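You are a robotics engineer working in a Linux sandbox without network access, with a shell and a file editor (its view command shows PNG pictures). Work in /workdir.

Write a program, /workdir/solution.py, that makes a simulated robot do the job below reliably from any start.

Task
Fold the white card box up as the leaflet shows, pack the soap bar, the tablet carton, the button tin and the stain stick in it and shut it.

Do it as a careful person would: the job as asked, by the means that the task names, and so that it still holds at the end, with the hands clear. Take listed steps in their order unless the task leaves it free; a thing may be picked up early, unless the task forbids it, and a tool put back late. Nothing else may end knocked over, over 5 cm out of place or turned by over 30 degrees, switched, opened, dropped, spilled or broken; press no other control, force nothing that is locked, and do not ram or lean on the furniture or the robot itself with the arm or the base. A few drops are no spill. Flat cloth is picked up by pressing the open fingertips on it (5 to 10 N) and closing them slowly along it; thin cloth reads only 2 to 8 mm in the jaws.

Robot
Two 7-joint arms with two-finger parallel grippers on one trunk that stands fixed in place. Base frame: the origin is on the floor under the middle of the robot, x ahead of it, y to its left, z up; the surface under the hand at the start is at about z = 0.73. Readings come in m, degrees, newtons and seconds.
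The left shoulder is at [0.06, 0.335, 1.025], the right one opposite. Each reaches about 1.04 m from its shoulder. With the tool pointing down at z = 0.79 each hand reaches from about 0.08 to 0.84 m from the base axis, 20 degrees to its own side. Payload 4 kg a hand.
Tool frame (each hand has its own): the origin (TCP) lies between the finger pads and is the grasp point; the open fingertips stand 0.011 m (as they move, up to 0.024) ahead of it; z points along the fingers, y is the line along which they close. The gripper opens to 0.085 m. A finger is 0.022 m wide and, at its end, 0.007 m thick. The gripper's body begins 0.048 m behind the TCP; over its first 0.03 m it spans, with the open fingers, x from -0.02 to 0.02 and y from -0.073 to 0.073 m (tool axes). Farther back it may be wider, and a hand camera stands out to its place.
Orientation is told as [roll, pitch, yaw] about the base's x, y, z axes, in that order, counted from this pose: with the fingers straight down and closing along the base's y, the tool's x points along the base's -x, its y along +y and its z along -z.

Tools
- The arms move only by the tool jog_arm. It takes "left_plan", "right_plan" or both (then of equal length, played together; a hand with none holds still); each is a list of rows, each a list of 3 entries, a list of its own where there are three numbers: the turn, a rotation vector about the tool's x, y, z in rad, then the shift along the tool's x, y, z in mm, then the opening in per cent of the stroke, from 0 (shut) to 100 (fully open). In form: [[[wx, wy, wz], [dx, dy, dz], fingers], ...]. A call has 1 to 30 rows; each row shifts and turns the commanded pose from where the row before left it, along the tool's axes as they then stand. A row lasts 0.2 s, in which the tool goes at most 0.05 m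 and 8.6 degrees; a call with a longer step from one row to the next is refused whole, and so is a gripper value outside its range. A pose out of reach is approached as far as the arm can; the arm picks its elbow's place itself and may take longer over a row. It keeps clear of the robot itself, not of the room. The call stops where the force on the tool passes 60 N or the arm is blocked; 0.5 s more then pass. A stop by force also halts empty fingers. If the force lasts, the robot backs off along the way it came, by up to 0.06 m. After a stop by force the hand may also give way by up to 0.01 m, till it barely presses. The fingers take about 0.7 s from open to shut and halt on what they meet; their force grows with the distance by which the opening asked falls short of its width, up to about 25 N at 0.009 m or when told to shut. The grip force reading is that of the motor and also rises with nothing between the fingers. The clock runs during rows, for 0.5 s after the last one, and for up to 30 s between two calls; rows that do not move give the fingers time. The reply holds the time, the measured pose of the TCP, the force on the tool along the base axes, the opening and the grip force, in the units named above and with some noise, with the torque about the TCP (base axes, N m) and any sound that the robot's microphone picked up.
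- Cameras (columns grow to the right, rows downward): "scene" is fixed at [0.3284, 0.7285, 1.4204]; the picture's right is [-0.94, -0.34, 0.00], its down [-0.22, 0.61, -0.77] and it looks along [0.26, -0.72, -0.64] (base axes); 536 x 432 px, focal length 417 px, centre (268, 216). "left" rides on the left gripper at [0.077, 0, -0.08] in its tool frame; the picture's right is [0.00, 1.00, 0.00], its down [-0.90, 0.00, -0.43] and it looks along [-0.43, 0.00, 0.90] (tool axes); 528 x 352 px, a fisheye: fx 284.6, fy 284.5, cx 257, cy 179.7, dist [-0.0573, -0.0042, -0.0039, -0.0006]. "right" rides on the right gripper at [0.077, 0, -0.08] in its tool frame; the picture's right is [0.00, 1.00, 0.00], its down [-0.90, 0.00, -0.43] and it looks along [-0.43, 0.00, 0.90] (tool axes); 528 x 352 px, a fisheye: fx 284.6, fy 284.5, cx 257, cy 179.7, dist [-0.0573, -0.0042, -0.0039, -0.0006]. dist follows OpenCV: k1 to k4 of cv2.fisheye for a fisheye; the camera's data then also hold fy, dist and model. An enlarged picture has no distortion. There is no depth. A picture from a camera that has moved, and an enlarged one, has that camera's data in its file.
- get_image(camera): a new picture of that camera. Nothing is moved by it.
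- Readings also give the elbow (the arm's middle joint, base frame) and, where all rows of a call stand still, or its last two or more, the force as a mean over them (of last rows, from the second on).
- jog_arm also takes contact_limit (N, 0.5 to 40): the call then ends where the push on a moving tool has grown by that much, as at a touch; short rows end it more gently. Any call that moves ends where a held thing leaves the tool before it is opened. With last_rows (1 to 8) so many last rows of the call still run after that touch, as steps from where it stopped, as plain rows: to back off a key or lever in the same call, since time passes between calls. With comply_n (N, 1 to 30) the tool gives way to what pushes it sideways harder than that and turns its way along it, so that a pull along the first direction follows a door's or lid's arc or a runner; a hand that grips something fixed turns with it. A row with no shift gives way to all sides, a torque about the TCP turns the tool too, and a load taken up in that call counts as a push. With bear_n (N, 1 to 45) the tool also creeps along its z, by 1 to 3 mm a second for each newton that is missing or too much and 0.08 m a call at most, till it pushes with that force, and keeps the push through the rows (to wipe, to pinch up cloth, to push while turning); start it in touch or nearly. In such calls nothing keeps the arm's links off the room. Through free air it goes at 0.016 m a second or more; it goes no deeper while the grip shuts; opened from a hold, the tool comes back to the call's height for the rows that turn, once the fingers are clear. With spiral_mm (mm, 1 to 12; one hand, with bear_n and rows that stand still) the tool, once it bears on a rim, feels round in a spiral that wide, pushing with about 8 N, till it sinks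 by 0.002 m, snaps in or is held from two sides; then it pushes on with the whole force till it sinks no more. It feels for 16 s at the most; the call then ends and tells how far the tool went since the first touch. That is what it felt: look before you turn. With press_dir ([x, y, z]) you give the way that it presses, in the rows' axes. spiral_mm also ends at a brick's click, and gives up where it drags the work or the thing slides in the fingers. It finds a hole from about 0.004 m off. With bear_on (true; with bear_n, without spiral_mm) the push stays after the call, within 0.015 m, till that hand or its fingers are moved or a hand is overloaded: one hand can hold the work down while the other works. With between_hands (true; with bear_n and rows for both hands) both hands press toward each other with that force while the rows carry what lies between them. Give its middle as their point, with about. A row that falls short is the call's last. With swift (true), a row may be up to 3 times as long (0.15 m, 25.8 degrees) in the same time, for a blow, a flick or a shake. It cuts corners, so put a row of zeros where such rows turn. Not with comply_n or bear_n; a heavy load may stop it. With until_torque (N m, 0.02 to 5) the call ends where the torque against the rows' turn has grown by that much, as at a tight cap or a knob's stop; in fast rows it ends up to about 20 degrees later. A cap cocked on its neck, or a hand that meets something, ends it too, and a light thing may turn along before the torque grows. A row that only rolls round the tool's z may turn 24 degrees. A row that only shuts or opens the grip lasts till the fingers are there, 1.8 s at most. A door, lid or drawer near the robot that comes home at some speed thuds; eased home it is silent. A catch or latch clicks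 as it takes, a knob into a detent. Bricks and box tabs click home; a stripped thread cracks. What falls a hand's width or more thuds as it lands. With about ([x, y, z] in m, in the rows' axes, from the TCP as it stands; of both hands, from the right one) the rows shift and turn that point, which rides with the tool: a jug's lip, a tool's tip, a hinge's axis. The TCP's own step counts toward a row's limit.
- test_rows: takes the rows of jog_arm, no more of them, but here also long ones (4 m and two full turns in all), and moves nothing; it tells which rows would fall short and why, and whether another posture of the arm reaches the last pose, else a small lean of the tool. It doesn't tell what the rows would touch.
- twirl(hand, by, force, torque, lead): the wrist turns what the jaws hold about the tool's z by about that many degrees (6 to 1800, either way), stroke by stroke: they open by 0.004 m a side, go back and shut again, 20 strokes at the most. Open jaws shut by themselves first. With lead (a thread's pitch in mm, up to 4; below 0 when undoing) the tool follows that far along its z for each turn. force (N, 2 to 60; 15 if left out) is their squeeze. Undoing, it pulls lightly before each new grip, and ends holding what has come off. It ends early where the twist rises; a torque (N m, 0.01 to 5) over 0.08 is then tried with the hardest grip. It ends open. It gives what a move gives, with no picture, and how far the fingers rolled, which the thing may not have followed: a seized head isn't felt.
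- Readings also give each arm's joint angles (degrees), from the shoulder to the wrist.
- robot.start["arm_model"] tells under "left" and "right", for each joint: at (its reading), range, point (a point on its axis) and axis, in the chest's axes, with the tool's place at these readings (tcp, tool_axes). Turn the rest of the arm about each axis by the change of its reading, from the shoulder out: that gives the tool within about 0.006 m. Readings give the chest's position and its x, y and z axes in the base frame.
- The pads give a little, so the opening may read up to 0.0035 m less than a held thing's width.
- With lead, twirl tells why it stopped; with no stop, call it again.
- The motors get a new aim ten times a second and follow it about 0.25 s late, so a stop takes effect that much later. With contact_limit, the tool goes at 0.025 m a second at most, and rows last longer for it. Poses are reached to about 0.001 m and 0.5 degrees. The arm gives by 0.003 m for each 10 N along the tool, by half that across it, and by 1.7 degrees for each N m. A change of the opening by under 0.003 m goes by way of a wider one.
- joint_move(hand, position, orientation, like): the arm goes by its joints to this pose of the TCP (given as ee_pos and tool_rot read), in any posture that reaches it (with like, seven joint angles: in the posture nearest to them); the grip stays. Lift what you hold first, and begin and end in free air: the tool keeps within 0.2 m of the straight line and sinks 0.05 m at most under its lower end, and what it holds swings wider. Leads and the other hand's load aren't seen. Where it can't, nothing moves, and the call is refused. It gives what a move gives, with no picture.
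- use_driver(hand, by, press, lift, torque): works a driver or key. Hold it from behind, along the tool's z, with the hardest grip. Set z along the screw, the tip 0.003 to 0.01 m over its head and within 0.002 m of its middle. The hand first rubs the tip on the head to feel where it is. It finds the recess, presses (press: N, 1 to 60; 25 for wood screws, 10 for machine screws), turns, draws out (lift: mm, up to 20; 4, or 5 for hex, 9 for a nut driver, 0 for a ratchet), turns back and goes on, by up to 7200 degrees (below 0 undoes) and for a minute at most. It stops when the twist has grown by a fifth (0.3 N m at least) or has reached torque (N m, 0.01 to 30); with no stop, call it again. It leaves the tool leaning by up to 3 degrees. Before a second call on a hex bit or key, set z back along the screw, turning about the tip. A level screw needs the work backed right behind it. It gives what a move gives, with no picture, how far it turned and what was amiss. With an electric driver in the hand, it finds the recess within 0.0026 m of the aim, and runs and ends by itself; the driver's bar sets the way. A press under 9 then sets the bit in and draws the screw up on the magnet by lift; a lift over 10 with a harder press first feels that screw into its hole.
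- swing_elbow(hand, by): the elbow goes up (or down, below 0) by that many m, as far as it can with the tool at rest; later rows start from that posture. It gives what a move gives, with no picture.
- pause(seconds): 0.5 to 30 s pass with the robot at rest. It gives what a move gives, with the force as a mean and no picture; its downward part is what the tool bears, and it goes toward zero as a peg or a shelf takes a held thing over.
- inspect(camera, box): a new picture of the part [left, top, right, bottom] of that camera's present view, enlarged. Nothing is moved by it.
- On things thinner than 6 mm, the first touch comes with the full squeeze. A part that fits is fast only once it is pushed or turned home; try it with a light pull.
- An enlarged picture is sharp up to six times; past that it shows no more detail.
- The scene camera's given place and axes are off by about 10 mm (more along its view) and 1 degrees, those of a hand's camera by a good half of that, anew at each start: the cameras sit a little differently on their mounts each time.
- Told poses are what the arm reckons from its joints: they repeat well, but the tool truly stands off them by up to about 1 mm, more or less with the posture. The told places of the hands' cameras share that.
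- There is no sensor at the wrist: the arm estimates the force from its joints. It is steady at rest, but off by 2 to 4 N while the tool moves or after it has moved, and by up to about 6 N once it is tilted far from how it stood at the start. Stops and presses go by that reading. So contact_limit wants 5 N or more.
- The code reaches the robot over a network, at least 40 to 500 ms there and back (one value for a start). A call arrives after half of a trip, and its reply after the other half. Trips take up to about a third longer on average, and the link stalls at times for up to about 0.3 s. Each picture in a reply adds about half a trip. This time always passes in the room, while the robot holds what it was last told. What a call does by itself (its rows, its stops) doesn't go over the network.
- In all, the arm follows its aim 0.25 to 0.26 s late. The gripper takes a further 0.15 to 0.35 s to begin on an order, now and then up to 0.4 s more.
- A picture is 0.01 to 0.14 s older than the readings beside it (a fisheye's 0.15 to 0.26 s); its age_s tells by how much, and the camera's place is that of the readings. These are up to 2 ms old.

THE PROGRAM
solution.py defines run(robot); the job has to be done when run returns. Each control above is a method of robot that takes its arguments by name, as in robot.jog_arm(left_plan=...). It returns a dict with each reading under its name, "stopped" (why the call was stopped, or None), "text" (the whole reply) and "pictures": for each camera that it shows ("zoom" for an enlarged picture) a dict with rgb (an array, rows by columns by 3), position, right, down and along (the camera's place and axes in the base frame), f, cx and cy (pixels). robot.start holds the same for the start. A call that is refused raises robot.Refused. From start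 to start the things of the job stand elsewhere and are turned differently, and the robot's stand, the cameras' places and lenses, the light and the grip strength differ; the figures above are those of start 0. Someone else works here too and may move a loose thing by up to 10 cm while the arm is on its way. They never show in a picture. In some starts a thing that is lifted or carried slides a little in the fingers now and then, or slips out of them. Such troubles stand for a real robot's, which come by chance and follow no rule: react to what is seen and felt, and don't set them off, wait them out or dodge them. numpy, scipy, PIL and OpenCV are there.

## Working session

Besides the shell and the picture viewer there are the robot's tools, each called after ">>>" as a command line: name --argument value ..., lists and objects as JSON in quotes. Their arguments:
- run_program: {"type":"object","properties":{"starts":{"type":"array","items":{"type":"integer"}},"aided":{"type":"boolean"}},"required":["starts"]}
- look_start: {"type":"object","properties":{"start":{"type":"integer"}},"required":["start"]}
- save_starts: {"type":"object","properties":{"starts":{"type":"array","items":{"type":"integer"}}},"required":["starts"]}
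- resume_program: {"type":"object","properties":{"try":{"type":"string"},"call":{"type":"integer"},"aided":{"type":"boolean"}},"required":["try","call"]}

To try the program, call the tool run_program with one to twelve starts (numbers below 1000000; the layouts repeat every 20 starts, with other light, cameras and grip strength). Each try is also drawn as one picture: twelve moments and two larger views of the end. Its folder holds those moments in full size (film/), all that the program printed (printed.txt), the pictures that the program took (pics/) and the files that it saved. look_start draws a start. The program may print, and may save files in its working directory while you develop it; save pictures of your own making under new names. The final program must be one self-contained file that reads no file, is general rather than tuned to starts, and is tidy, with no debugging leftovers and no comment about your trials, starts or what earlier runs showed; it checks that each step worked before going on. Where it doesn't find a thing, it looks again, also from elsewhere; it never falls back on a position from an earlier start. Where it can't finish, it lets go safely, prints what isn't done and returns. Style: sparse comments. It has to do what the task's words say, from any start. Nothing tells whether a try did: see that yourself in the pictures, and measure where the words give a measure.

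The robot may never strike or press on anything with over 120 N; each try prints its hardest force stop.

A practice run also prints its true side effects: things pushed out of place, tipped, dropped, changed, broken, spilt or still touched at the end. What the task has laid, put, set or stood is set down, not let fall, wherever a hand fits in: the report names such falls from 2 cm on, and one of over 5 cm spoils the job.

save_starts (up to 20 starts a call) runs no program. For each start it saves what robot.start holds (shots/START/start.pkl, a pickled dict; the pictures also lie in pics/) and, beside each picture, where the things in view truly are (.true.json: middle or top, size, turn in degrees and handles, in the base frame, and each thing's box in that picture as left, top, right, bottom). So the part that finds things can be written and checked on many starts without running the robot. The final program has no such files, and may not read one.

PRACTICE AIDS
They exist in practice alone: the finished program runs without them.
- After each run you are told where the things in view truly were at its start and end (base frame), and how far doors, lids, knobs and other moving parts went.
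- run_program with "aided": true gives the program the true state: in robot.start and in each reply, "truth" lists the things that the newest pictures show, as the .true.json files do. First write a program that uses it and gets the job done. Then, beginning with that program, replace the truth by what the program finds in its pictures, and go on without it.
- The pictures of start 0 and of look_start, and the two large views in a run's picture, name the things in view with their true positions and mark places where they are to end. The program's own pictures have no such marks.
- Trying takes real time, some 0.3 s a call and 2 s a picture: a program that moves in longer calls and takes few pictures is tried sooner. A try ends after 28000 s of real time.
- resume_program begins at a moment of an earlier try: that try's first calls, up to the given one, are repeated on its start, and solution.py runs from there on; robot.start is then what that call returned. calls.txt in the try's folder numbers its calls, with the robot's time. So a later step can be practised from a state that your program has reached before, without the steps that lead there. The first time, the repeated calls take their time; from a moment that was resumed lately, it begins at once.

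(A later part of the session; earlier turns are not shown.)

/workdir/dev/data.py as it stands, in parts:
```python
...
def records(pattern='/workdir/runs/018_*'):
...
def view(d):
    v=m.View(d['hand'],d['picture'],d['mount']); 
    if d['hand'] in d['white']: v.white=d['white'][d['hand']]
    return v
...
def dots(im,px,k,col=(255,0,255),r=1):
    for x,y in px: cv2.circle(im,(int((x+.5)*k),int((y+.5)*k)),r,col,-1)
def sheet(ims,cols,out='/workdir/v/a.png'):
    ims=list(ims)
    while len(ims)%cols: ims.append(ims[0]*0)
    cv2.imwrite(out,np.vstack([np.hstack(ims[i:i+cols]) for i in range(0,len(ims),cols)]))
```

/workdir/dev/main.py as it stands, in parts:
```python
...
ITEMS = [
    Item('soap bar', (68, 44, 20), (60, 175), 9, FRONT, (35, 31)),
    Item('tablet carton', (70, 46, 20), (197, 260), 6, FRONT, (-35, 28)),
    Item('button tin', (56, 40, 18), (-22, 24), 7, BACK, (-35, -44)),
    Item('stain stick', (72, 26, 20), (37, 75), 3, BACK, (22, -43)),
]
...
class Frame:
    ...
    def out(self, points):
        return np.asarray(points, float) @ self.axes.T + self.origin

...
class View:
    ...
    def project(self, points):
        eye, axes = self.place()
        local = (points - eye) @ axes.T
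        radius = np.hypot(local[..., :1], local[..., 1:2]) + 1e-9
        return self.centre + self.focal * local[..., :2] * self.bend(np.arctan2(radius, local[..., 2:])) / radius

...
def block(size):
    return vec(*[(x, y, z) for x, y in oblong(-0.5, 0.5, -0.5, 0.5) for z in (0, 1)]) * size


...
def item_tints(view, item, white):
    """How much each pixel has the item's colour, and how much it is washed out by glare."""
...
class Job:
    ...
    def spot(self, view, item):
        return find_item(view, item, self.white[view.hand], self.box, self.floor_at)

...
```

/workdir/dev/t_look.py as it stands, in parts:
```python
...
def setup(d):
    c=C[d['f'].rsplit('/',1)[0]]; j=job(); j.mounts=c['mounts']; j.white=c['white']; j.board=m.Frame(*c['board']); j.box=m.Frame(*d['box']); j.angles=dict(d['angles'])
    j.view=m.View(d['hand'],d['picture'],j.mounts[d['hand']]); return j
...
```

```bash
cd /workdir && sed -n 860,1130p dev/main.py
```

```text
            self.let_go(LEFT, 100)
            for s in {NEAR, FAR} - self.wings_done:
                self.fold_wing(s)
            self.take_front()
        self.fold_flap()

    def take_lid(self):
        """Grip the lid by its end and bring it up with the back wall."""
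        arms, back = self.arms, self.angles['back wall']
        flap = self.angles['flap'] if len(self.wings_done) == 2 else 0
        back, lid, tilt = (back, 0, 0) if back > 15 else (back - 6, -4, 35)
        ready = self.lid_grip(235, 100, back, lid, tilt, flap)
        arms.go(RIGHT, self.pose((0, -380, 260), -180, (0, 40)), ready + (0, 0, 50, 0, 0, 0, 0), ready)
        arms.go(LEFT, *[self.front_grip(20, 0, tilt * share) for share in (0.1, 0.6, 1)], step=15, swing=6)
        along = 172 if flap else 146
        arms.go(RIGHT, self.lid_grip(along, 100, back, lid, tilt, flap))
        arms.grip(RIGHT, 0)
        if abs(arms.width(RIGHT) - 3) > 1.5:
            arms.grip(RIGHT, 100)
            arms.go(RIGHT, ready)
            arms.go(LEFT, *[self.front_grip(20, 0, tilt * share) for share in (0.6, 0.1, 0)], step=15, swing=4)
            raise Hitch('the fingers did not get the lid')
        self.angles['back wall'] = LID_SLOPE - 3
        if tilt:
            shares = np.linspace(0, 1, 13)[1:]
            tilts = tilt * np.maximum(0, 1 - 1.6 * shares)
            arms.play({LEFT: [self.front_grip(20, 0, t) for t in tilts],
                       RIGHT: [self.lid_grip(along, 0, back + (90 - back) * share, lid * (1 - share), t)
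                               for share, t in zip(shares, tilts)]})
            arms.pause(3)
            back = 90
        arms.go(RIGHT, *[self.lid_grip(along, 0, slope) for slope in np.linspace(back, LID_SLOPE, 5)[1:]])

    def fold_wing(self, s):
        """The left hand creases the wing over while the right holds the lid."""
        lean = self.lean_for(LEFT, on_lid(s * 150, 105, 0, LID_SLOPE), (0, -32))

        def at(angle, radius, out=0, off=0):
            point = on_lid(s * (92 + radius * cos(angle) + 1.5 * sin(angle) + out), 100,
                           radius * sin(angle) - 1.5 * cos(angle) + off, LID_SLOPE)
            return self.pose(point, 180, lean, 0, (-11 * s, 0, 0))

        for most, dwell in ((167, 6), (171, 9), (174, 12)):
            self.arms.go(LEFT, at(0, 45, 14, 110), at(0, 45, 14, -12))
            self.arms.go(LEFT, *[at(angle, 45, out, -12) for angle, out in ((0, -4), (20, -6), (40, -7))],
                         *[at(angle, 32) for angle in (65, 90, 110, 130, 145, 156, most)], step=12)
            self.arms.pause(dwell)
            self.arms.go(LEFT, at(130, 34), at(105, 36), at(78, 38, 4), at(78, 40, 4, 70), step=25)
            if self.arms.width(RIGHT) < 1.5:
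                raise Hitch('the lid slipped out')
            self.angles['lid'] = 3
            self.look(clear=False)
            if self.measure(wing(s), 0, 125) > 84:
                self.wings_done.add(s)
                return
        raise Hitch(f'the {wing(s)} springs back too far')

    def fold_flap(self):
        """Roll the hand with the flap in it, then push the lid up again."""
        arms, most = self.arms, 118
        arms.grip(RIGHT, 25)
        arms.go(RIGHT, self.lid_grip(172, 25, LID_SLOPE))
        arms.grip(RIGHT, 0)
        if abs(arms.width(RIGHT) - 3) > 1.5:
            raise Hitch('the fingers did not get the flap')
        arms.go(RIGHT, *[self.lid_grip(172, 0, max(14, LID_SLOPE - 52 * share), flap=most * share)
                         for share in np.linspace(0, 1, 17)[1:]])
        arms.pause(1)
        arms.go(RIGHT, *[self.lid_grip(172, 0, 14 + 17 * share, flap=most + (66 - most) * share)
                         for share in np.linspace(0, 1, 7)[1:]])
        arms.grip(RIGHT, 30)
        arms.go(RIGHT, self.lid_grip(245, 30, 31, flap=66))
        self.push_lid_up()
        arms.pause(3)
        arms.go(RIGHT, self.behind_lid(140, 65, 0, 52), self.behind_lid(140, 35, 0, 60),
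                self.pose((0, -330, 120), -180, (0, 55)), step=30)
        self.let_go(LEFT, 100)
        self.angles['lid'] = 0

    def push_lid_up(self):
        self.arms.go(RIGHT, self.pose((0, -380, 190), -180, (0, 40)), self.pose((0, -350, 100), -180, (0, 60)),
                     self.behind_lid(140, 20, 0, 60))
        slopes = ((35, 60), (50, 58), (62, 54), (75, 48), (88, 42))
        self.arms.go(RIGHT, *[self.behind_lid(140, back, 0, lean) for back, lean in slopes], step=20)

    # ---- packing

    def floor_at(self, spot):
        """What a thing at this spot lies on, or None if it is far from the board."""
        if (abs(spot) < (95, 86)).all():
            return 3
        beyond = (abs(self.on_board((*spot, 0))[:2]) - BOARD[:2]).max()
        return 0 if beyond < 0 else -BOARD[2] / 2 if beyond < 18 else -BOARD[2] if beyond < 150 else None

    def spot(self, view, item):
        return find_item(view, item, self.white[view.hand], self.box, self.floor_at)

    def packed(self, item):
        """Whether the item lies in the box, clear of where the wings and the flap go."""
        found = self.spot(self.look(), item)
        if not found or found.size[2] > 47:
            return False
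        corners = cuboid(*found.centre, found.yaw, found.size, 0)
        return abs(corners[:, 0]).max() < 89 and -84 < corners[:, 1].min() and corners[:, 1].max() < 74

    def seek(self, item):
        found = self.spot(self.look(), item)
        ends = [(LEFT, 280, 320), (RIGHT, -430, 330), (LEFT, 420, 360), (RIGHT, -560, 360),
                (LEFT, 130, 380), (RIGHT, -290, 400)]
        for hand, y, height in sorted(ends, key=lambda end: end[0] != item.end):
            if found:
                break
            found = self.spot(self.photograph(hand, (0, y), height, hand * 270), item)
        if not found:
            raise Hitch('it is not to be seen')
        return found

    def plan_grip(self, hand, item, found):
        """Yaws for taking and for laying the item, and the least pitch with which the arm does both."""
        def reaches(spot, yaw, pitch):
            return all(in_reach(hand, self.item_grip(spot, z, yaw, pitch, 50), 6) for z in (5, 70))

        nearest = hand * 235 + wrap(found.yaw - hand * 235, 180)
        for pitch in sorted(range(-35, 36, 5), key=abs):
            for take in (nearest, nearest - hand * 180):
                for lay in sorted((hand * 90, hand * 270), key=lambda yaw: abs(yaw - take)):
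                    inward = pitch * sin(lay) * item.place[1] >= 0 or abs(pitch) <= 15
                    if inward and reaches(found.centre, take, pitch) and reaches(item.place, lay, pitch):
                        return take, lay, pitch
        raise Hitch('it is out of reach')

    def item_grip(self, spot, z, yaw, pitch, opening):
        return self.pose((*spot, z), yaw, pitch * vec(cos(yaw), sin(yaw)), opening)

    def pick(self, item):
        """Hover over the item till it is seen to lie between the fingers, then take it."""
        arms, found = self.arms, self.seek(item)
        hand = LEFT if found.centre[1] > -100 else RIGHT
        self.park(-hand)
        for _ in range(4):
            take, lay, pitch = self.plan_grip(hand, item, found)
            opening = (found.size[1] + (10 if found.floor > 0 else 15)) / STROKE
            hover = self.item_grip(found.centre, found.size[2] + 45, take, pitch, opening)
            arms.go(hand, *self.route(hand, hover, 65 if abs(arms.aim[hand] - hover)[:2].max() < 30 else 100), hover)
            before, found = found, self.spot(self.snapshot(hand), item)
            if not found:
                raise Hitch('it is no longer where it was seen')
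            if np.linalg.norm(found.centre - before.centre) < 10 and abs(wrap(found.yaw - before.yaw, 180)) < 10:
                break
        take += wrap(found.yaw - take, 180)
        growth = tip_length(found.size[1] / STROKE) - tip_length(opening)
        height = 5 + 11 * abs(sin(pitch)) + max(0, found.size[2] - 30)
        arms.go(hand, self.item_grip(found.centre, found.floor + found.size[2] + 12, take, pitch, opening))
        if arms.go(hand, self.item_grip(found.centre, found.floor + height + growth, take, pitch, opening),
                   step=5, contact_limit=10):
            arms.go(hand, self.shifted(hand, (0, 0, growth + 1)))
            if self.tip(hand)[2] > found.floor + found.size[2] - 3:
                raise Hitch('a finger came down on something')
        arms.grip(hand, max(0, found.size[1] - 14) / STROKE)
        if not found.size[1] - 8 < arms.width(hand) < found.size[1] + 6:
            raise Hitch('the fingers did not get it')
        return hand, lay, pitch, height

    def put_in(self, item):
        arms = self.arms
        hand, yaw, pitch, height = self.pick(item)
        self.carrying, width, opening = hand, arms.width(hand), arms.aim[hand][6]
        arms.go(hand, self.shifted(hand, (0, 0, 20)), step=10)
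        self.travel(hand, self.item_grip(item.place, height + 72, yaw, pitch, opening), height + 72, step=35)
        if arms.width(hand) < width - 6:
            raise Hitch('it slipped out')
        arms.go(hand, self.item_grip(item.place, height + 25, yaw, pitch, opening), step=15, contact_limit=12)
        if self.tip(hand)[2] < height + 30:
            arms.go(hand, self.item_grip(item.place, height + 1, yaw, pitch, opening), step=4, contact_limit=7)
        arms.grip(hand, (width + 9) / STROKE)
        self.carrying = None
        arms.go(hand, self.shifted(hand, (0, 0, 90)), step=25)

    # ---- shutting

    def lid_down(self):
        self.look()
        return self.angles['back wall'] > 80 and self.measure('lid', 20, 96) > 85

    def shut(self):
        if self.angles['back wall'] < 80:
            self.lower_lid()
            self.tuck_flap()
        self.press_lid()

    def over_front(self, y, z, lean=68, offset=0):
        return self.pose((0, y, z), 180, (0, -lean), 0, (0, offset, 0))

    def lower_lid(self):
        """The left hand holds the box down while the right brings the lid over and the wings in."""
        arms = self.arms
        arms.go(LEFT, self.over_front(80, 130, 58, -7.5), self.over_front(80, 70, 58, -7.5))
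        arms.go(LEFT, self.over_front(80, 50, 58, -7.5), step=8)
        self.push_lid_up()
        way = ((140, 12, 36), (135, 24, 30), (125, 34, 26), (100, 45, 22), (70, 54, 20), (50, 60, 18))
        blocked = arms.go(RIGHT, *[self.behind_lid(along, 90, lid, lean, 0) for along, lid, lean in way],
                          step=10, contact_limit=12)
        if blocked:
            arms.go(RIGHT, self.behind_lid(135, 90, 5, 36), self.behind_lid(140, 40, 0, 58), step=20)
            raise Hitch('a wing caught on a wall')
        arms.go(LEFT, self.over_front(80, 62, 58, -7.5), self.over_front(130, 66), step=20)

    def tuck_flap(self):
        """Push the flap behind the inner wall as the lid comes down."""
        arms = self.arms

        def on_flap(lid, flap, radius):
            return self.over_front(-85 + 163 * sin(lid) + radius * sin(lid + flap),
                                   54.5 + 163 * cos(lid) + radius * cos(lid + flap))

        def on_top(lid, off=0):
            return self.behind_lid(50, 90, lid, 12 + (90 - lid) / 6, off)

        for more in (0, 5, 10):
            arms.play({LEFT: [self.over_front(130, 66), self.over_front(130, 120)],
                       RIGHT: [on_top(65 - more / 2)]}, step=15)
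            arms.go(LEFT, *[on_flap(66, flap, 36) for flap in (35, 52, 70, 85, 97, 108 + more)], step=8)
            arms.play({LEFT: [on_flap(70, 107 + more, 36), on_flap(73, 106 + more, 34), on_flap(77, 105 + more, 27)],
                       RIGHT: [on_top(70), on_top(73), on_top(77, 1)]}, step=4)
            arms.play({LEFT: [self.over_front(76 - more / 2, 65), self.over_front(100, 68)],
                       RIGHT: [on_top(80, 1), on_top(82, 2)]}, step=6)
            if self.tip(RIGHT)[2] < 65.5:
                self.angles.update({'back wall': 89, 'flap': 90})
                return
        raise Hitch('the flap did not go in')

    def press_lid(self):
        arms = self.arms
        above = self.pose((0, 55, 105), 180, (0, -20))
        arms.go(LEFT, self.pose((0, 105, 125), 180, (0, -30)), above)
        arms.go(LEFT, self.pose((0, 55, 56), 180, (0, -20)), step=5)
        arms.pause(8)
        arms.play({hand: [self.shifted(hand, (0, 0, 70))] for hand in HAND}, step=12)
        self.angles['lid'] = 90

    # ---- the whole

    def steps(self):
        yield 'finding the blank', lambda: self.board is not None, self.survey
        for s in (NEAR, FAR):
            yield f'folding the {side(s)} up', lambda s=s: self.side_stands(s), lambda s=s: self.fold_side(s)
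        yield 'folding the ears in', self.ears_in, self.fold_ears
        yield 'locking the front wall', self.tabs_home, self.fold_front
        yield 'folding the lid, its wings and its flap', self.lid_folded, self.fold_lid
        for item in ITEMS:
            yield f'packing the {item.name}', lambda i=item: self.packed(i), lambda i=item: self.put_in(i), 6
        yield 'shutting the box', self.lid_down, self.shut


def run(robot):
    job = Job(robot)
    steps = list(job.steps())
    try:
        while steps:
            job.attempt(*steps[0])
            steps.pop(0)
        print('The box is folded, packed and shut.')
    except (GiveUp, Hitch, robot.Refused) as trouble:
        job.withdraw()
        print(f'Stopped: {trouble}. Not done: ' + '; '.join(step[0] for step in steps) + '.')
```

```bash
cd /workdir && for f in dev/hooks.py dev/data.py dev/t_item.py dev/ed.py dev/mk.sh dev/rs.sh dev/trace.py; do echo "=== $f"; cat $f; done; ls runs | tail -30
```

```text
=== dev/hooks.py


# ================= development hooks
import json, pickle, time, traceback
LOG=open('log.txt','w')
_print=print
def log(*a): _print(*a,file=LOG); LOG.flush()
def print(*a): _print(*a); log('PRINT',*a)
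def f1(v): return '['+' '.join('%.1f'%x for x in v)+']'
TN={n:'white card box '+n.replace('near','right').replace('far','left').replace('side front','front').replace('side back','back').replace('wing','lid wing').replace('flap','lid flap') for n in PANELS if n!='base'}
SHORT={n:''.join(w[0] for w in n.split()) if ' ' in n else n for n in TN}; SHORT['front wall']='FW'
class DArms(Arms):
    n=0; T={}; seen=set()
    def call(s,control,**k):
        r=Arms.call(s,control,**k); s.n+=1
        s.seen={t['name'] for t in r.get('truth',[])}
        for t in r.get('truth',[]): s.T[t['name']]=t
        extra=[l for l in r['text'].split('\n') if not any(l.startswith(x) for x in('time_s','left_','right_','chest','truth','stops so far')) and 'joints allow' not in l and control!='get_image']
        if extra: log('   !! #%d'%s.n,str(extra)[:260])
        return r
    def play(s,ways,**k):
        try: return Arms.play(s,ways,**k)
        finally:
            if 'TRACE' in globals():
                log('     #%d'%s.n,sys._getframe(1+(sys._getframe(1).f_code.co_name in('go','grip'))).f_code.co_name,*['%s%s e%s F%s w%.1f'%(HAND[h][0],f1(s.job.tip(h)),f1((s.measured(h)-s.aim[h])[:3]),f1(s.reading[HAND[h]+'_contact_force']),s.width(h)) for h in ways],s.job.true_angles())
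import sys
Job0=Job
class DJob(Job):
    def __init__(s,robot):
        Job0.__init__(s,robot); s.arms=DArms(robot); s.arms.job=s; s.data=[]
    def true_angles(s): return ' '.join('%s=%.0f'%(SHORT[n],s.arms.T[t]['now']) for n,t in TN.items() if t in s.arms.seen and abs(s.arms.T[t]['now'])>.5 and abs(s.arms.T[t]['now']-90)>2.5)
    def true_box(s):
        t=s.arms.T.get('white card box')
        if not t or 'white card box' not in s.arms.seen: return None
        yaw=wrap(t['yaw']-180); a=s.arms.T.get(TN['flap'])
        if a and TN['flap'] in s.arms.seen and abs(a['centre'][2]-.743)<.003:
            d=np.subtract(t['centre'],a['centre']); yaw=-np.degrees(np.arctan2(d[0],d[1]))
        return Frame([t['centre'][0]*1000,t['centre'][1]*1000,742],yaw)
    def snapshot(s,hand):
        v=Job0.snapshot(s,hand); f=sys._getframe(1); who=f.f_code.co_name
        if who=='photograph': who=f.f_back.f_code.co_name
        pickle.dump(dict(hand=hand,picture=v.picture,mount=v.mount.copy(),box=(s.box.origin.copy(),s.box.yaw),board=s.board and (s.board.origin,s.board.yaw),angles=dict(s.angles),white=dict(s.white),T={k:s.arms.T[k] for k in s.arms.seen},who=who,step=s.step,marks=list(s.landmarks())),open('v%03d.pkl'%s.arms.n,'wb'))
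        return v
    def report(s,tag,old=None):
        t=s.true_box(); sup=s.view.support(s.box,s.edges(s.view,s.landmarks()))
        log('  #%d t=%.0f %s sup %.2f'%(s.arms.n,s.arms.reading['time_s'],tag,sup),'moved %s'%f1([*old.into(s.box.origin)[:2],s.box.yaw-old.yaw]) if old else '','err %s'%f1([*(s.box.origin-t.origin),s.box.yaw-t.yaw]) if t else '',s.true_angles())
        if t and 'CHEAT' in globals() and np.linalg.norm((s.box.origin-t.origin)[:2])>3.5: log('  CHEAT pose'); s.box=t
    def look(s,clear=True):
        fresh=s.viewed_at!=s.arms.moves; old=s.box
        try: v=Job0.look(s,clear)
        except GiveUp:
            if 'CHEAT' not in globals(): raise
            log('  CHEAT lost'); v=s.view=s.photograph(LEFT,(0,-90 if clear else 0),390,180,clear); s.viewed_at=s.arms.moves; s.box=s.true_box() or s.box
        if fresh: s.report('look',old)
        return v
    def calibrate(s,views):
        Job0.calibrate(s,views); s.view=views[-1]; t=s.true_box()
        log('  mounts',*map(f1,s.mounts.values()),'sup',' '.join('%.2f'%v.support(s.box,s.edges(v,PANELS)) for v in views),'board',f1([*s.box.into(s.board.origin),s.board.yaw-s.box.yaw]),'z %.1f'%s.box.origin[2]); s.report('calibrated')
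    def measure(s,name,low,high,also=()):
        a=Job0.measure(s,name,low,high,also); t=s.arms.T.get(TN[name])
        log('     %s %.0f (%.2f)'%(SHORT[name],a,s.view.support(s.box,s.edges(s.view,[name,*also]))),'true %.0f%s'%(t['now'],'' if TN[name] in s.arms.seen else '?') if t else '')
        if t and 'CHEAT' in globals() and abs(a-t['now'])>4 and (TN[name] in s.arms.seen or a<-80 or abs(a-t['now'])>15): log('  CHEAT angle'); a=s.angles[name]=t['now']
        return a
    def spot(s,view,item):
        f=Job0.spot(s,view,item); t=s.arms.T.get(item.name) if item.name in s.arms.seen else None
        if f:
            e=' err %s'%f1([*(s.box.out((*f.centre,0))-np.multiply(t['centre'],1000))[:2],wrap(f.yaw+s.box.yaw-t['yaw'],180)]) if t else ''
            log('     %s %s yaw %.0f %s floor %d misfit %.1f%s'%(item.name,f1(f.centre),f.yaw,'' if f.size==item.size else f.size,f.floor,f.misfit,e))
        return f
    def tabs_home(s): return Job0.tabs_home(s)
    def attempt(s,what,*a):
        s.step=what; key=what.replace(',','').replace(' ','_')
        if 'RESUME' in globals() and not hasattr(s,'resumed'):
            if key!=RESUME['key']: return
            m=RESUME; s.resumed=1; s.box=Frame(*m['box']); s.board=m['board'] and Frame(*m['board']); s.angles=m['angles']; s.wings_done=set(m['wings']); s.arms.clicks=m['clicks']; s.arms.n=m['n']
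            for h in HAND: s.mounts[h][:]=m['mounts'][str(h)]; s.white[h]=np.array(m['white'].get(str(h),[1,1,1])); s.arms.aim[h]=np.array(m['aim'][str(h)])
        J=lambda d:{h:np.asarray(v).tolist() for h,v in d.items()}
        json.dump(dict(key=key,n=s.arms.n,box=[s.box.origin.tolist(),s.box.yaw],board=s.board and [s.board.origin.tolist(),s.board.yaw],angles=J(s.angles),wings=list(s.wings_done),clicks=s.arms.clicks,mounts=J(s.mounts),white=J(s.white),aim=J(s.arms.aim)),open('mark_%s.json'%key,'w'))
        if 'LOCAL' in globals(): s.arms.robot.save(key)
        log('STEP',what,'#%d'%s.arms.n)
        if globals().get('UNTIL')==key: raise GiveUp('until')
        Job0.attempt(s,what,*a)
Job=DJob
_run=run
def run(robot):
    if not hasattr(robot,'Refused'): robot.Refused=type('R',(Exception,),{})
    try: _run(robot)
    except Exception: log(traceback.format_exc()); raise
=== dev/data.py
import glob,pickle,sys,importlib.util,numpy as np,cv2
def load_main(p='/workdir/dev/main.py'):
    sp=importlib.util.spec_from_file_location('m',p); m=importlib.util.module_from_spec(sp); sp.loader.exec_module(m); return m
m=load_main()
TN={n:'white card box '+n.replace('near','right').replace('far','left').replace('side front','front').replace('side back','back').replace('wing','lid wing').replace('flap','lid flap') for n in m.PANELS if n!='base'}
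def true_box(T,told):
    t=T.get('white card box')
    if t: 
        yaw=m.wrap(t['yaw']-180)
        for a in (TN['flap'],TN['lid']):
            if a in T and abs(T[TN['back wall']]['now'] if TN['back wall'] in T else 0)<60:
                d=np.subtract(t['centre'],T[a]['centre']); yaw=-np.degrees(np.arctan2(d[0],d[1])); break
        return m.Frame([t['centre'][0]*1000,t['centre'][1]*1000,742],yaw)
    if TN['wall top'] in T and TN['back wall'] in T:
        a,b=(np.array(T[TN[k]]['centre'])*1000 for k in('wall top','back wall')); d=a-b; f=m.Frame([*a[:2],742],-np.degrees(np.arctan2(d[0],d[1]))); return f.moved(0,-83.3,0)
def records(pattern='/workdir/runs/018_*'):
    R=[]
    for run in sorted(glob.glob(pattern)):
        rs=[dict(pickle.load(open(f,'rb')),f=f) for f in sorted(glob.glob(run+'/v*.pkl'))]
        last={n:0 for n in TN}; mounts={}; white={}
        for d in rs:
            if d['step']!='finding the blank': mounts.setdefault(d['hand'],d['mount']); white=d['white']
        for d in rs:
            d['id']=run[-3:].strip('t')+':'+d['f'][-7:-4]
            for n,t in TN.items():
                if t in d['T']: last[n]=d['T'][t]['now']
            if TN['back wall'] not in d['T'] and TN['lid'] in d['T'] and 'white card box' in d['T']:
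                z=d['T'][TN['lid']]['centre'][2]*1000-743.5; last['back wall']=float(np.degrees(np.arcsin(np.clip(z/134.5,0,1))))
            d['true']=dict(last,base=0); d['tbox']=true_box(d['T'],d['box']); d['white']=white or d['white']
            d['mount']=mounts.get(d['hand'],d['mount']); R.append(d)
    return R
def view(d):
    v=m.View(d['hand'],d['picture'],d['mount']); 
    if d['hand'] in d['white']: v.white=d['white'][d['hand']]
    return v
def bgr(d,k=1,crop=None):
    im=np.ascontiguousarray(np.uint8(d['picture']['rgb'])[...,::-1]); return cv2.resize(im,None,fx=k,fy=k,interpolation=cv2.INTER_CUBIC)
def dots(im,px,k,col=(255,0,255),r=1):
    for x,y in px: cv2.circle(im,(int((x+.5)*k),int((y+.5)*k)),r,col,-1)
def sheet(ims,cols,out='/workdir/v/a.png'):
    ims=list(ims)
    while len(ims)%cols: ims.append(ims[0]*0)
    cv2.imwrite(out,np.vstack([np.hstack(ims[i:i+cols]) for i in range(0,len(ims),cols)]))
=== dev/t_item.py
import sys; sys.path.insert(0,'dev')
from t_look import *
from multiprocessing import Pool
def one(d):
    j=setup(d); out=[]
    for it in m.ITEMS:
        if it.name not in d['step'] and not(d['who']=='look' and int(d['id'][-3:])%5==0): continue
        t0=time.time(); f=j.spot(j.view,it); t=d['T'].get(it.name); vis=0; e=None
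        if t:
            F=m.Frame(np.array(t['centre'])*1000-(0,0,it.size[2]/2),t['yaw']); px=j.view.project(F.out(m.block(it.size)))
            vis=((px>2)&(px<(526,350))).all(1).mean() if d['who']=='pick' else j.view.shows(px).mean()
            if f: e=[*(j.box.out((*f.centre,0))-F.origin)[:2],m.wrap(f.yaw+j.box.yaw-t['yaw'],180)]
        out.append((d['id'],d['who'],it.name,vis,f and (f.score,f.size==it.size,f.floor),e,time.time()-t0))
    return out
if __name__=='__main__':
    R=[d for d in records(*sys.argv[1:]) if 'packing' in d['step']]; seen=collections.Counter(); Q=[]
    for d in R:
        k=(d['id'][:3],d['who'],d['step'],tuple(np.round(np.array(d['picture']['position'])*30))); seen[k]+=1
        if seen[k]<=2: Q.append(d)
    with Pool(2) as p: O=sum(p.map(one,Q),[])
    print(len(Q),'time %.2f max %.2f'%(np.mean([o[6] for o in O]),max(o[6] for o in O)))
    G=collections.defaultdict(list)
    for i,who,n,vis,f,e,_ in O:
        good=f and e and np.hypot(*e[:2])<5 and abs(e[2])<6 and f[1]
        if good: G[(who,n)].append([*e,f[0]])
        if (f and not good and f[0]>.35) or (vis==1 and (not f or f[0]<.6)): print(i,who,n,'vis %.1f'%vis,f and np.round(f,2),e and np.round(e,1))
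    for k,v in sorted(G.items()): v=np.array(v); print(k,len(v),'mean',v.mean(0).round(2),'sd',v.std(0).round(2),'min %.2f'%v[:,3].min())
=== dev/ed.py
P='/workdir/dev/main.py'
s=open(P).read()
def rep(a,b,n=1):
    global s
    assert s.count(a)==n,(a,s.count(a)); s=s.replace(a,b)
def between(a,b,new):
    global s
    i=s.index(a); k=s.index(b,i); s=s[:i]+new+s[k:]
def save(): 
    import ast; ast.parse(s); open(P,'w').write(s)
=== dev/mk.sh
#!/bin/bash
cd /workdir; cat dev/main.py "$@" > solution.py; python3 -c "import ast;ast.parse(open('/workdir/solution.py').read())"
=== dev/rs.sh
#!/bin/bash
# rs.sh run_dir mark-prefix files...
cd /workdir; f=$(ls runs/$1/mark_$2*.json | head -1); shift 2
{ cat dev/main.py "$@"; echo "RESUME=json.loads('''$(cat $f)''')"; } > solution.py
python3 -c "import json;print('call',json.load(open('$f'))['n'])"
=== dev/trace.py
TRACE=1
008_start9
009_start8
009_start9
010_start8
010_start9
011_start1
011_start19
011_start8
012_start1
012_start19
013_start19
013_start8
014_start19
014_start8
015_start19
016_start11
016_start19
017_start19
018_start100
018_start101
018_start102
018_start105
018_start106
018_start109
018_start110
018_start113
018_start115
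018_start116
018_start118
018_start119
```

```bash
cd /workdir && sed -i "s/m=importlib.util.module_from_spec(sp); sp.loader/m=importlib.util.module_from_spec(sp); sys.modules['m']=m; sp.loader/" dev/data.py && cat dev/t_look.py && time OMP_NUM_THREADS=1 python3 dev/t_item.py 2>&1 | tail -70
```

```text
import sys; sys.path.insert(0,'dev')
from t_cal import *
import collections
C=pickle.load(open('dev/cal.pkl','rb'))
def setup(d):
    c=C[d['f'].rsplit('/',1)[0]]; j=job(); j.mounts=c['mounts']; j.white=c['white']; j.board=m.Frame(*c['board']); j.box=m.Frame(*d['box']); j.angles=dict(d['angles'])
    j.view=m.View(d['hand'],d['picture'],j.mounts[d['hand']]); return j
def scan(j,name,lo,hi,also=()):
    A=np.arange(lo,hi+1,1.); return A,np.array([j.view.support(j.box,j.edges(j.view,[name,*also],**{name:a})) for a in A])
if __name__=='__main__':
    R=[d for d in records(*sys.argv[1:]) if d['who']=='look']; P=collections.defaultdict(list); M=collections.defaultdict(list)
    for d in R:
        j=setup(d); tb=d['tbox']
        if tb is None: continue
        j.box.origin[2]=d['box'][0][2]
        if 'wall top' in d['marks']: j.wings_done={1}
        b=j.locate(j.view,j.landmarks(),21,6,3) or j.locate(j.view,j.landmarks(),132,30,6); st=d['step'].split(' the ')[0]+' '+(d['step'].split(' the ')[1][:6] if 'pack' not in d['step'] else '')
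        if b is None: print('LOST',d['id'],st); continue
        j.box=b; e=[*tb.into(b.origin)[:2],b.yaw-tb.yaw,j.view.support(b,j.edges(j.view,j.landmarks()))]; P[st+('L' if j.wings_done else '')].append(e)
        if np.hypot(*e[:2])>3: print('OFF',d['id'],st,np.round(e,1))
        def meas(n,lo,hi,also=()):
            t=d['true'][n]; A,S=scan(j,n,lo,hi,also); a=j.measure(n,lo,hi,also); near=abs(A-t)<6
            M[n].append((d['id'],t,a,S[near].max() if near.any() else 0,S[abs(A-t)>15].max(initial=0),A[abs(A-t)>15][S[abs(A-t)>15].argmax()] if (abs(A-t)>15).any() else 0))
        if abs(d['picture']['right'][1])<.95: continue
        if 'side up' in d['step']: meas(m.side(1 if 'far' in d['step'] else -1),0,125)
        if 'ears' in d['step']:
            for s in (-1,1): meas(m.side(s),70,110)
            for s,e in m.EARS: meas(m.ear(s,e),-60,130)
        if 'lid' in d['step'] and d['angles']['back wall']:
            if d['true']['flap']>20: meas('back wall',15,75,['lid',m.wing(1),m.wing(-1)]); meas('flap',0,110)
            else:
                for s in (1,-1): meas(m.wing(s),0,125)
        if 'shut' in d['step'] and d['true']['lid']>50: meas('lid',20,96)
    for k,v in P.items(): v=np.array(v); print(k,len(v),'mean',v.mean(0).round(2),'sd',v.std(0).round(2),'minsup %.2f'%v[:,3].min())
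    for k,v in M.items():
        for grp in (lambda t:t>55 or k=='back wall',lambda t:t<=55 and k!='back wall'):
            w=[x for x in v if grp(x[1])]
            if w: e=np.array([x[2]-x[1] for x in w]); print(k,len(w),'true %.0f'%np.mean([x[1] for x in w]),'err %.1f..%.1f med %.1f'%(e.min(),e.max(),np.median(e)),'true score min %.2f'%min(x[3] for x in w),'false max %.2f@%d'%max((x[4],x[5]) for x in w),[(x[0],int(x[1]),int(x[2])) for x in w if abs(x[2]-x[1])>7][:4])
105:239 seek stain stick vis 1.0 [0.72 0.   0.  ] [0.7 4.1 0.3]
105:241 seek stain stick vis 0.9 [0.87 0.   0.  ] [ 1.8 -2.6 -0.1]
105:252 look stain stick vis 1.0 [0.26 1.   0.  ] [ 25.8 -22.  -88.9]
105:255 seek stain stick vis 1.0 [0.64 0.   0.  ] [1.  0.7 0.6]
105:257 seek stain stick vis 1.0 [0.72 0.   0.  ] [ 0.6  4.2 -0.1]
105:259 seek stain stick vis 0.9 [0.87 0.   0.  ] [ 1.5 -3.6  0.5]
105:270 look stain stick vis 1.0 [0.32 1.   0.  ] [  5.8   0.4 -12.2]
106:190 seek soap bar vis 1.0 [0.58 1.   0.  ] [ 0.  -2.3  3. ]
106:225 seek button tin vis 1.0 [0.54 0.   0.  ] [ 9.6  8.1 -9.5]
106:248 seek stain stick vis 1.0 [0.63 1.   0.  ] [-3.6  4.1 11.9]
106:250 seek stain stick vis 1.0 [ 0.53  1.   -6.  ] [-8.9 -3.8 -3.6]
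106:261 look stain stick vis 1.0 [0.52 1.   0.  ] [ 2.5  0.2 11.4]
106:266 seek stain stick vis 1.0 [0.59 1.   0.  ] [-3.6  4.3 12.1]
106:279 look stain stick vis 1.0 [0.52 1.   0.  ] [-0.5  2.2  5. ]
106:345 look stain stick vis 1.0 [0.59 1.   0.  ] [-1.7  1.2  2.6]
109:185 pick soap bar vis 1.0 [0.6 1.  0. ] [-2.8  0.1 -0.1]
109:190 look soap bar vis 1.0 [0.46 1.   0.  ] [4.  2.8 0.2]
109:190 look button tin vis 1.0 [0.59 1.   0.  ] [-1.1  2.7 -4.3]
109:194 pick soap bar vis 1.0 [0.55 1.   0.  ] [-3.2  0.1 -0.2]
109:199 look soap bar vis 1.0 [0.45 1.   0.  ] [3.6 2.6 0.3]
110:215 seek button tin vis 1.0 [0.64 0.   0.  ] [-0.5  0.7  1. ]
110:217 seek button tin vis 1.0 [0.5 1.  0. ] [-0.4  2.2  5.2]
110:242 pick stain stick vis 1.0 [0.87 1.   0.  ] [-6.5 -1.  -1.1]
110:248 look stain stick vis 0.5 [0.96 1.   0.  ] [ -1.3 -10.9  -2.2]
110:254 look stain stick vis 1.0 [0.83 1.   0.  ] [-1.7 -6.1 -5.5]
110:259 pick stain stick vis 1.0 [0.84 1.   0.  ] [-6.3 -0.6 -1.4]
110:265 look stain stick vis 0.5 [0.94 1.   0.  ] [ -1.9 -11.5   1.7]
110:271 look stain stick vis 1.0 [0.89 1.   0.  ] [-1.3 -5.6 -4.7]
113:187 seek soap bar vis 1.0 [0.58 1.   0.  ] [ 1.3  2.6 -1.7]
113:189 pick soap bar vis 1.0 [0.59 1.   0.  ] [-1.5  0.2  0. ]
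113:200 look tablet carton vis 1.0 [0.83 1.   0.  ] [-4.6  3.  -2.2]
113:200 look button tin vis 0.5 [0.97 1.   0.  ] [  3.8 -13.4   3.9]
113:215 look button tin vis 0.5 [0.99 1.   0.  ] [  2.7 -14.3   3.8]
113:220 pick button tin vis 1.0 [0.58 1.   0.  ] [-1.4 -0.7  0.7]
115:201 pick soap bar vis 1.0 [0.88 1.   3.  ] [ -0.3 -17.5  -0.8]
115:208 pick soap bar vis 1.0 [0.89 1.   3.  ] [ -0.5 -18.2  -0.5]
116:189 look soap bar vis 1.0 [0.42 1.   0.  ] [-0.   2.1 -7. ]
116:196 look soap bar vis 1.0 [0.42 1.   0.  ] [-0.1  1.8 -7.2]
116:230 look stain stick vis 0.4 [0.99 1.   0.  ] [  1.5 -16.3   2.8]
116:260 seek button tin vis 1.0 [ 0.54  1.   -6.  ] [ 1.4  0.4 -7.7]
116:276 seek button tin vis 1.0 [ 0.56  1.   -6.  ] [ 1.1  0.5 -8.4]
116:290 look stain stick vis 0.5 [0.98 1.   0.  ] [  1.9 -15.4   2. ]
116:301 look stain stick vis 0.5 [0.98 1.   0.  ] [  2.1 -15.2   0.6]
116:312 look stain stick vis 0.5 [0.98 1.   0.  ] [  1.9 -15.4   2.3]
118:195 look button tin vis 0.6 [0.88 1.   0.  ] [-4.1 -5.8  1. ]
118:195 look stain stick vis 0.4 [0.87 1.   0.  ] [23.6  6.2 84.5]
118:210 look button tin vis 0.6 [0.89 1.   0.  ] [-4.3 -4.7  2.6]
118:210 look stain stick vis 0.4 [0.94 1.   0.  ] [  0.3 -12.3  -4.5]
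118:234 pick stain stick vis 1.0 [0.6 1.  0. ] [-0.2  5.5  2.3]
119:205 look button tin vis 0.9 [0.65 0.   0.  ] [ 10.9 -27.6  69.2]
119:205 look stain stick vis 1.0 [0.56 1.   0.  ] [-2.8 -7.2 13.3]
119:225 seek stain stick vis 1.0 None None
119:227 seek stain stick vis 1.0 [0.8 0.  0. ] [-0.7  0.9 -0.4]
119:229 seek stain stick vis 0.5 [0.99 1.   0.  ] [-2.  -4.6 -0.3]
119:240 look stain stick vis 1.0 [0.59 1.   0.  ] [  1.1 -12.1 -11.4]
119:243 seek stain stick vis 1.0 None None
119:245 seek stain stick vis 1.0 [0.8 0.  0. ] [-0.8  1.6 -0.2]
119:258 look stain stick vis 1.0 [0.5 1.  0. ] [-2.2 -8.2 17.1]
('look', 'button tin') 30 mean [ 0.21 -0.16 -0.07  0.93] sd [0.85 0.8  0.99 0.07] min 0.59
('look', 'soap bar') 30 mean [0.03 0.21 0.14 0.93] sd [1.33 1.02 0.48 0.13] min 0.45
('look', 'stain stick') 12 mean [0.38 1.12 1.21 0.73] sd [0.9  0.95 2.09 0.12] min 0.52
('look', 'tablet carton') 27 mean [0.11 0.46 0.64 0.81] sd [1.07 0.83 1.03 0.07] min 0.69
('pick', 'button tin') 10 mean [-0.97  1.    0.4   0.79] sd [1.26 1.2  0.97 0.09] min 0.58
('pick', 'soap bar') 14 mean [-0.85 -0.48 -0.4   0.69] sd [1.18 1.62 0.67 0.09] min 0.55
('pick', 'stain stick') 5 mean [-1.67  1.02  0.14  0.86] sd [1.98 1.88 0.56 0.13] min 0.61
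('pick', 'tablet carton') 11 mean [-0.65 -0.68  0.01  0.96] sd [1.23 0.79 0.32 0.03] min 0.88
('seek', 'button tin') 8 mean [-0.14  0.61 -0.5   0.74] sd [1.21 1.22 2.54 0.13] min 0.50
('seek', 'soap bar') 9 mean [ 0.6  -1.45 -1.15  0.65] sd [2.1  1.75 1.63 0.1 ] min 0.55
('seek', 'stain stick') 13 mean [-0.8  -0.52  0.28  0.92] sd [1.99 1.48 1.07 0.09] min 0.63
('seek', 'tablet carton') 2 mean [-0.22 -0.4   0.27  0.98] sd [0.55 0.68 0.17 0.01] min 0.98
real	0m30.514s
user	0m55.849s
sys	0m0.470s
```

```bash
cd /workdir && cat > dev/v_item.py <<'E'
import sys; sys.path.insert(0,'dev')
from t_look import *
R={d['id']:d for d in records(*([sys.argv.pop(1)] if sys.argv[1].startswith('/') else []))}
ims=[]
for a in sys.argv[1:]:
    i,k=a.rsplit(':',1); d=R[i]; it=m.ITEMS[int(k)]; j=setup(d); f=j.spot(j.view,it); t=d['T'].get(it.name)
    F=m.Frame(np.array(t['centre'])*1000-(0,0,it.size[2]/2),t['yaw']); K=4
    im=bgr(d,K); c,g=m.item_tints(j.view,it,j.white[d['hand']]); im2=cv2.resize(np.uint8(np.dstack([g,c,c])*255),None,fx=K,fy=K)
    px=j.view.project(F.out(m.block(it.size)))
    for q in (im,im2):
        dots(q,px,K,(0,0,255),2)
        if f: dots(q,j.view.project(m.Frame(j.box.out((*f.centre,f.floor)),f.yaw+j.box.yaw).out(m.block(f.size))),K,(255,0,255),2)
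    x,y=np.int32(np.clip(px.mean(0)*K,190,(528*K-190,352*K-190))); o=np.hstack([q[y-190:y+190,x-190:x+190] for q in (im,im2)]); cv2.putText(o,a+' %.2f'%(f.score if f else 0),(5,20),0,.6,(0,0,255),2); ims.append(o)
sheet(ims,2)
E
python3 dev/v_item.py 105:239:3 106:248:3 110:242:3 119:225:3 119:227:3 119:240:3 115:201:0 109:190:0
```

```text
(no output)
```

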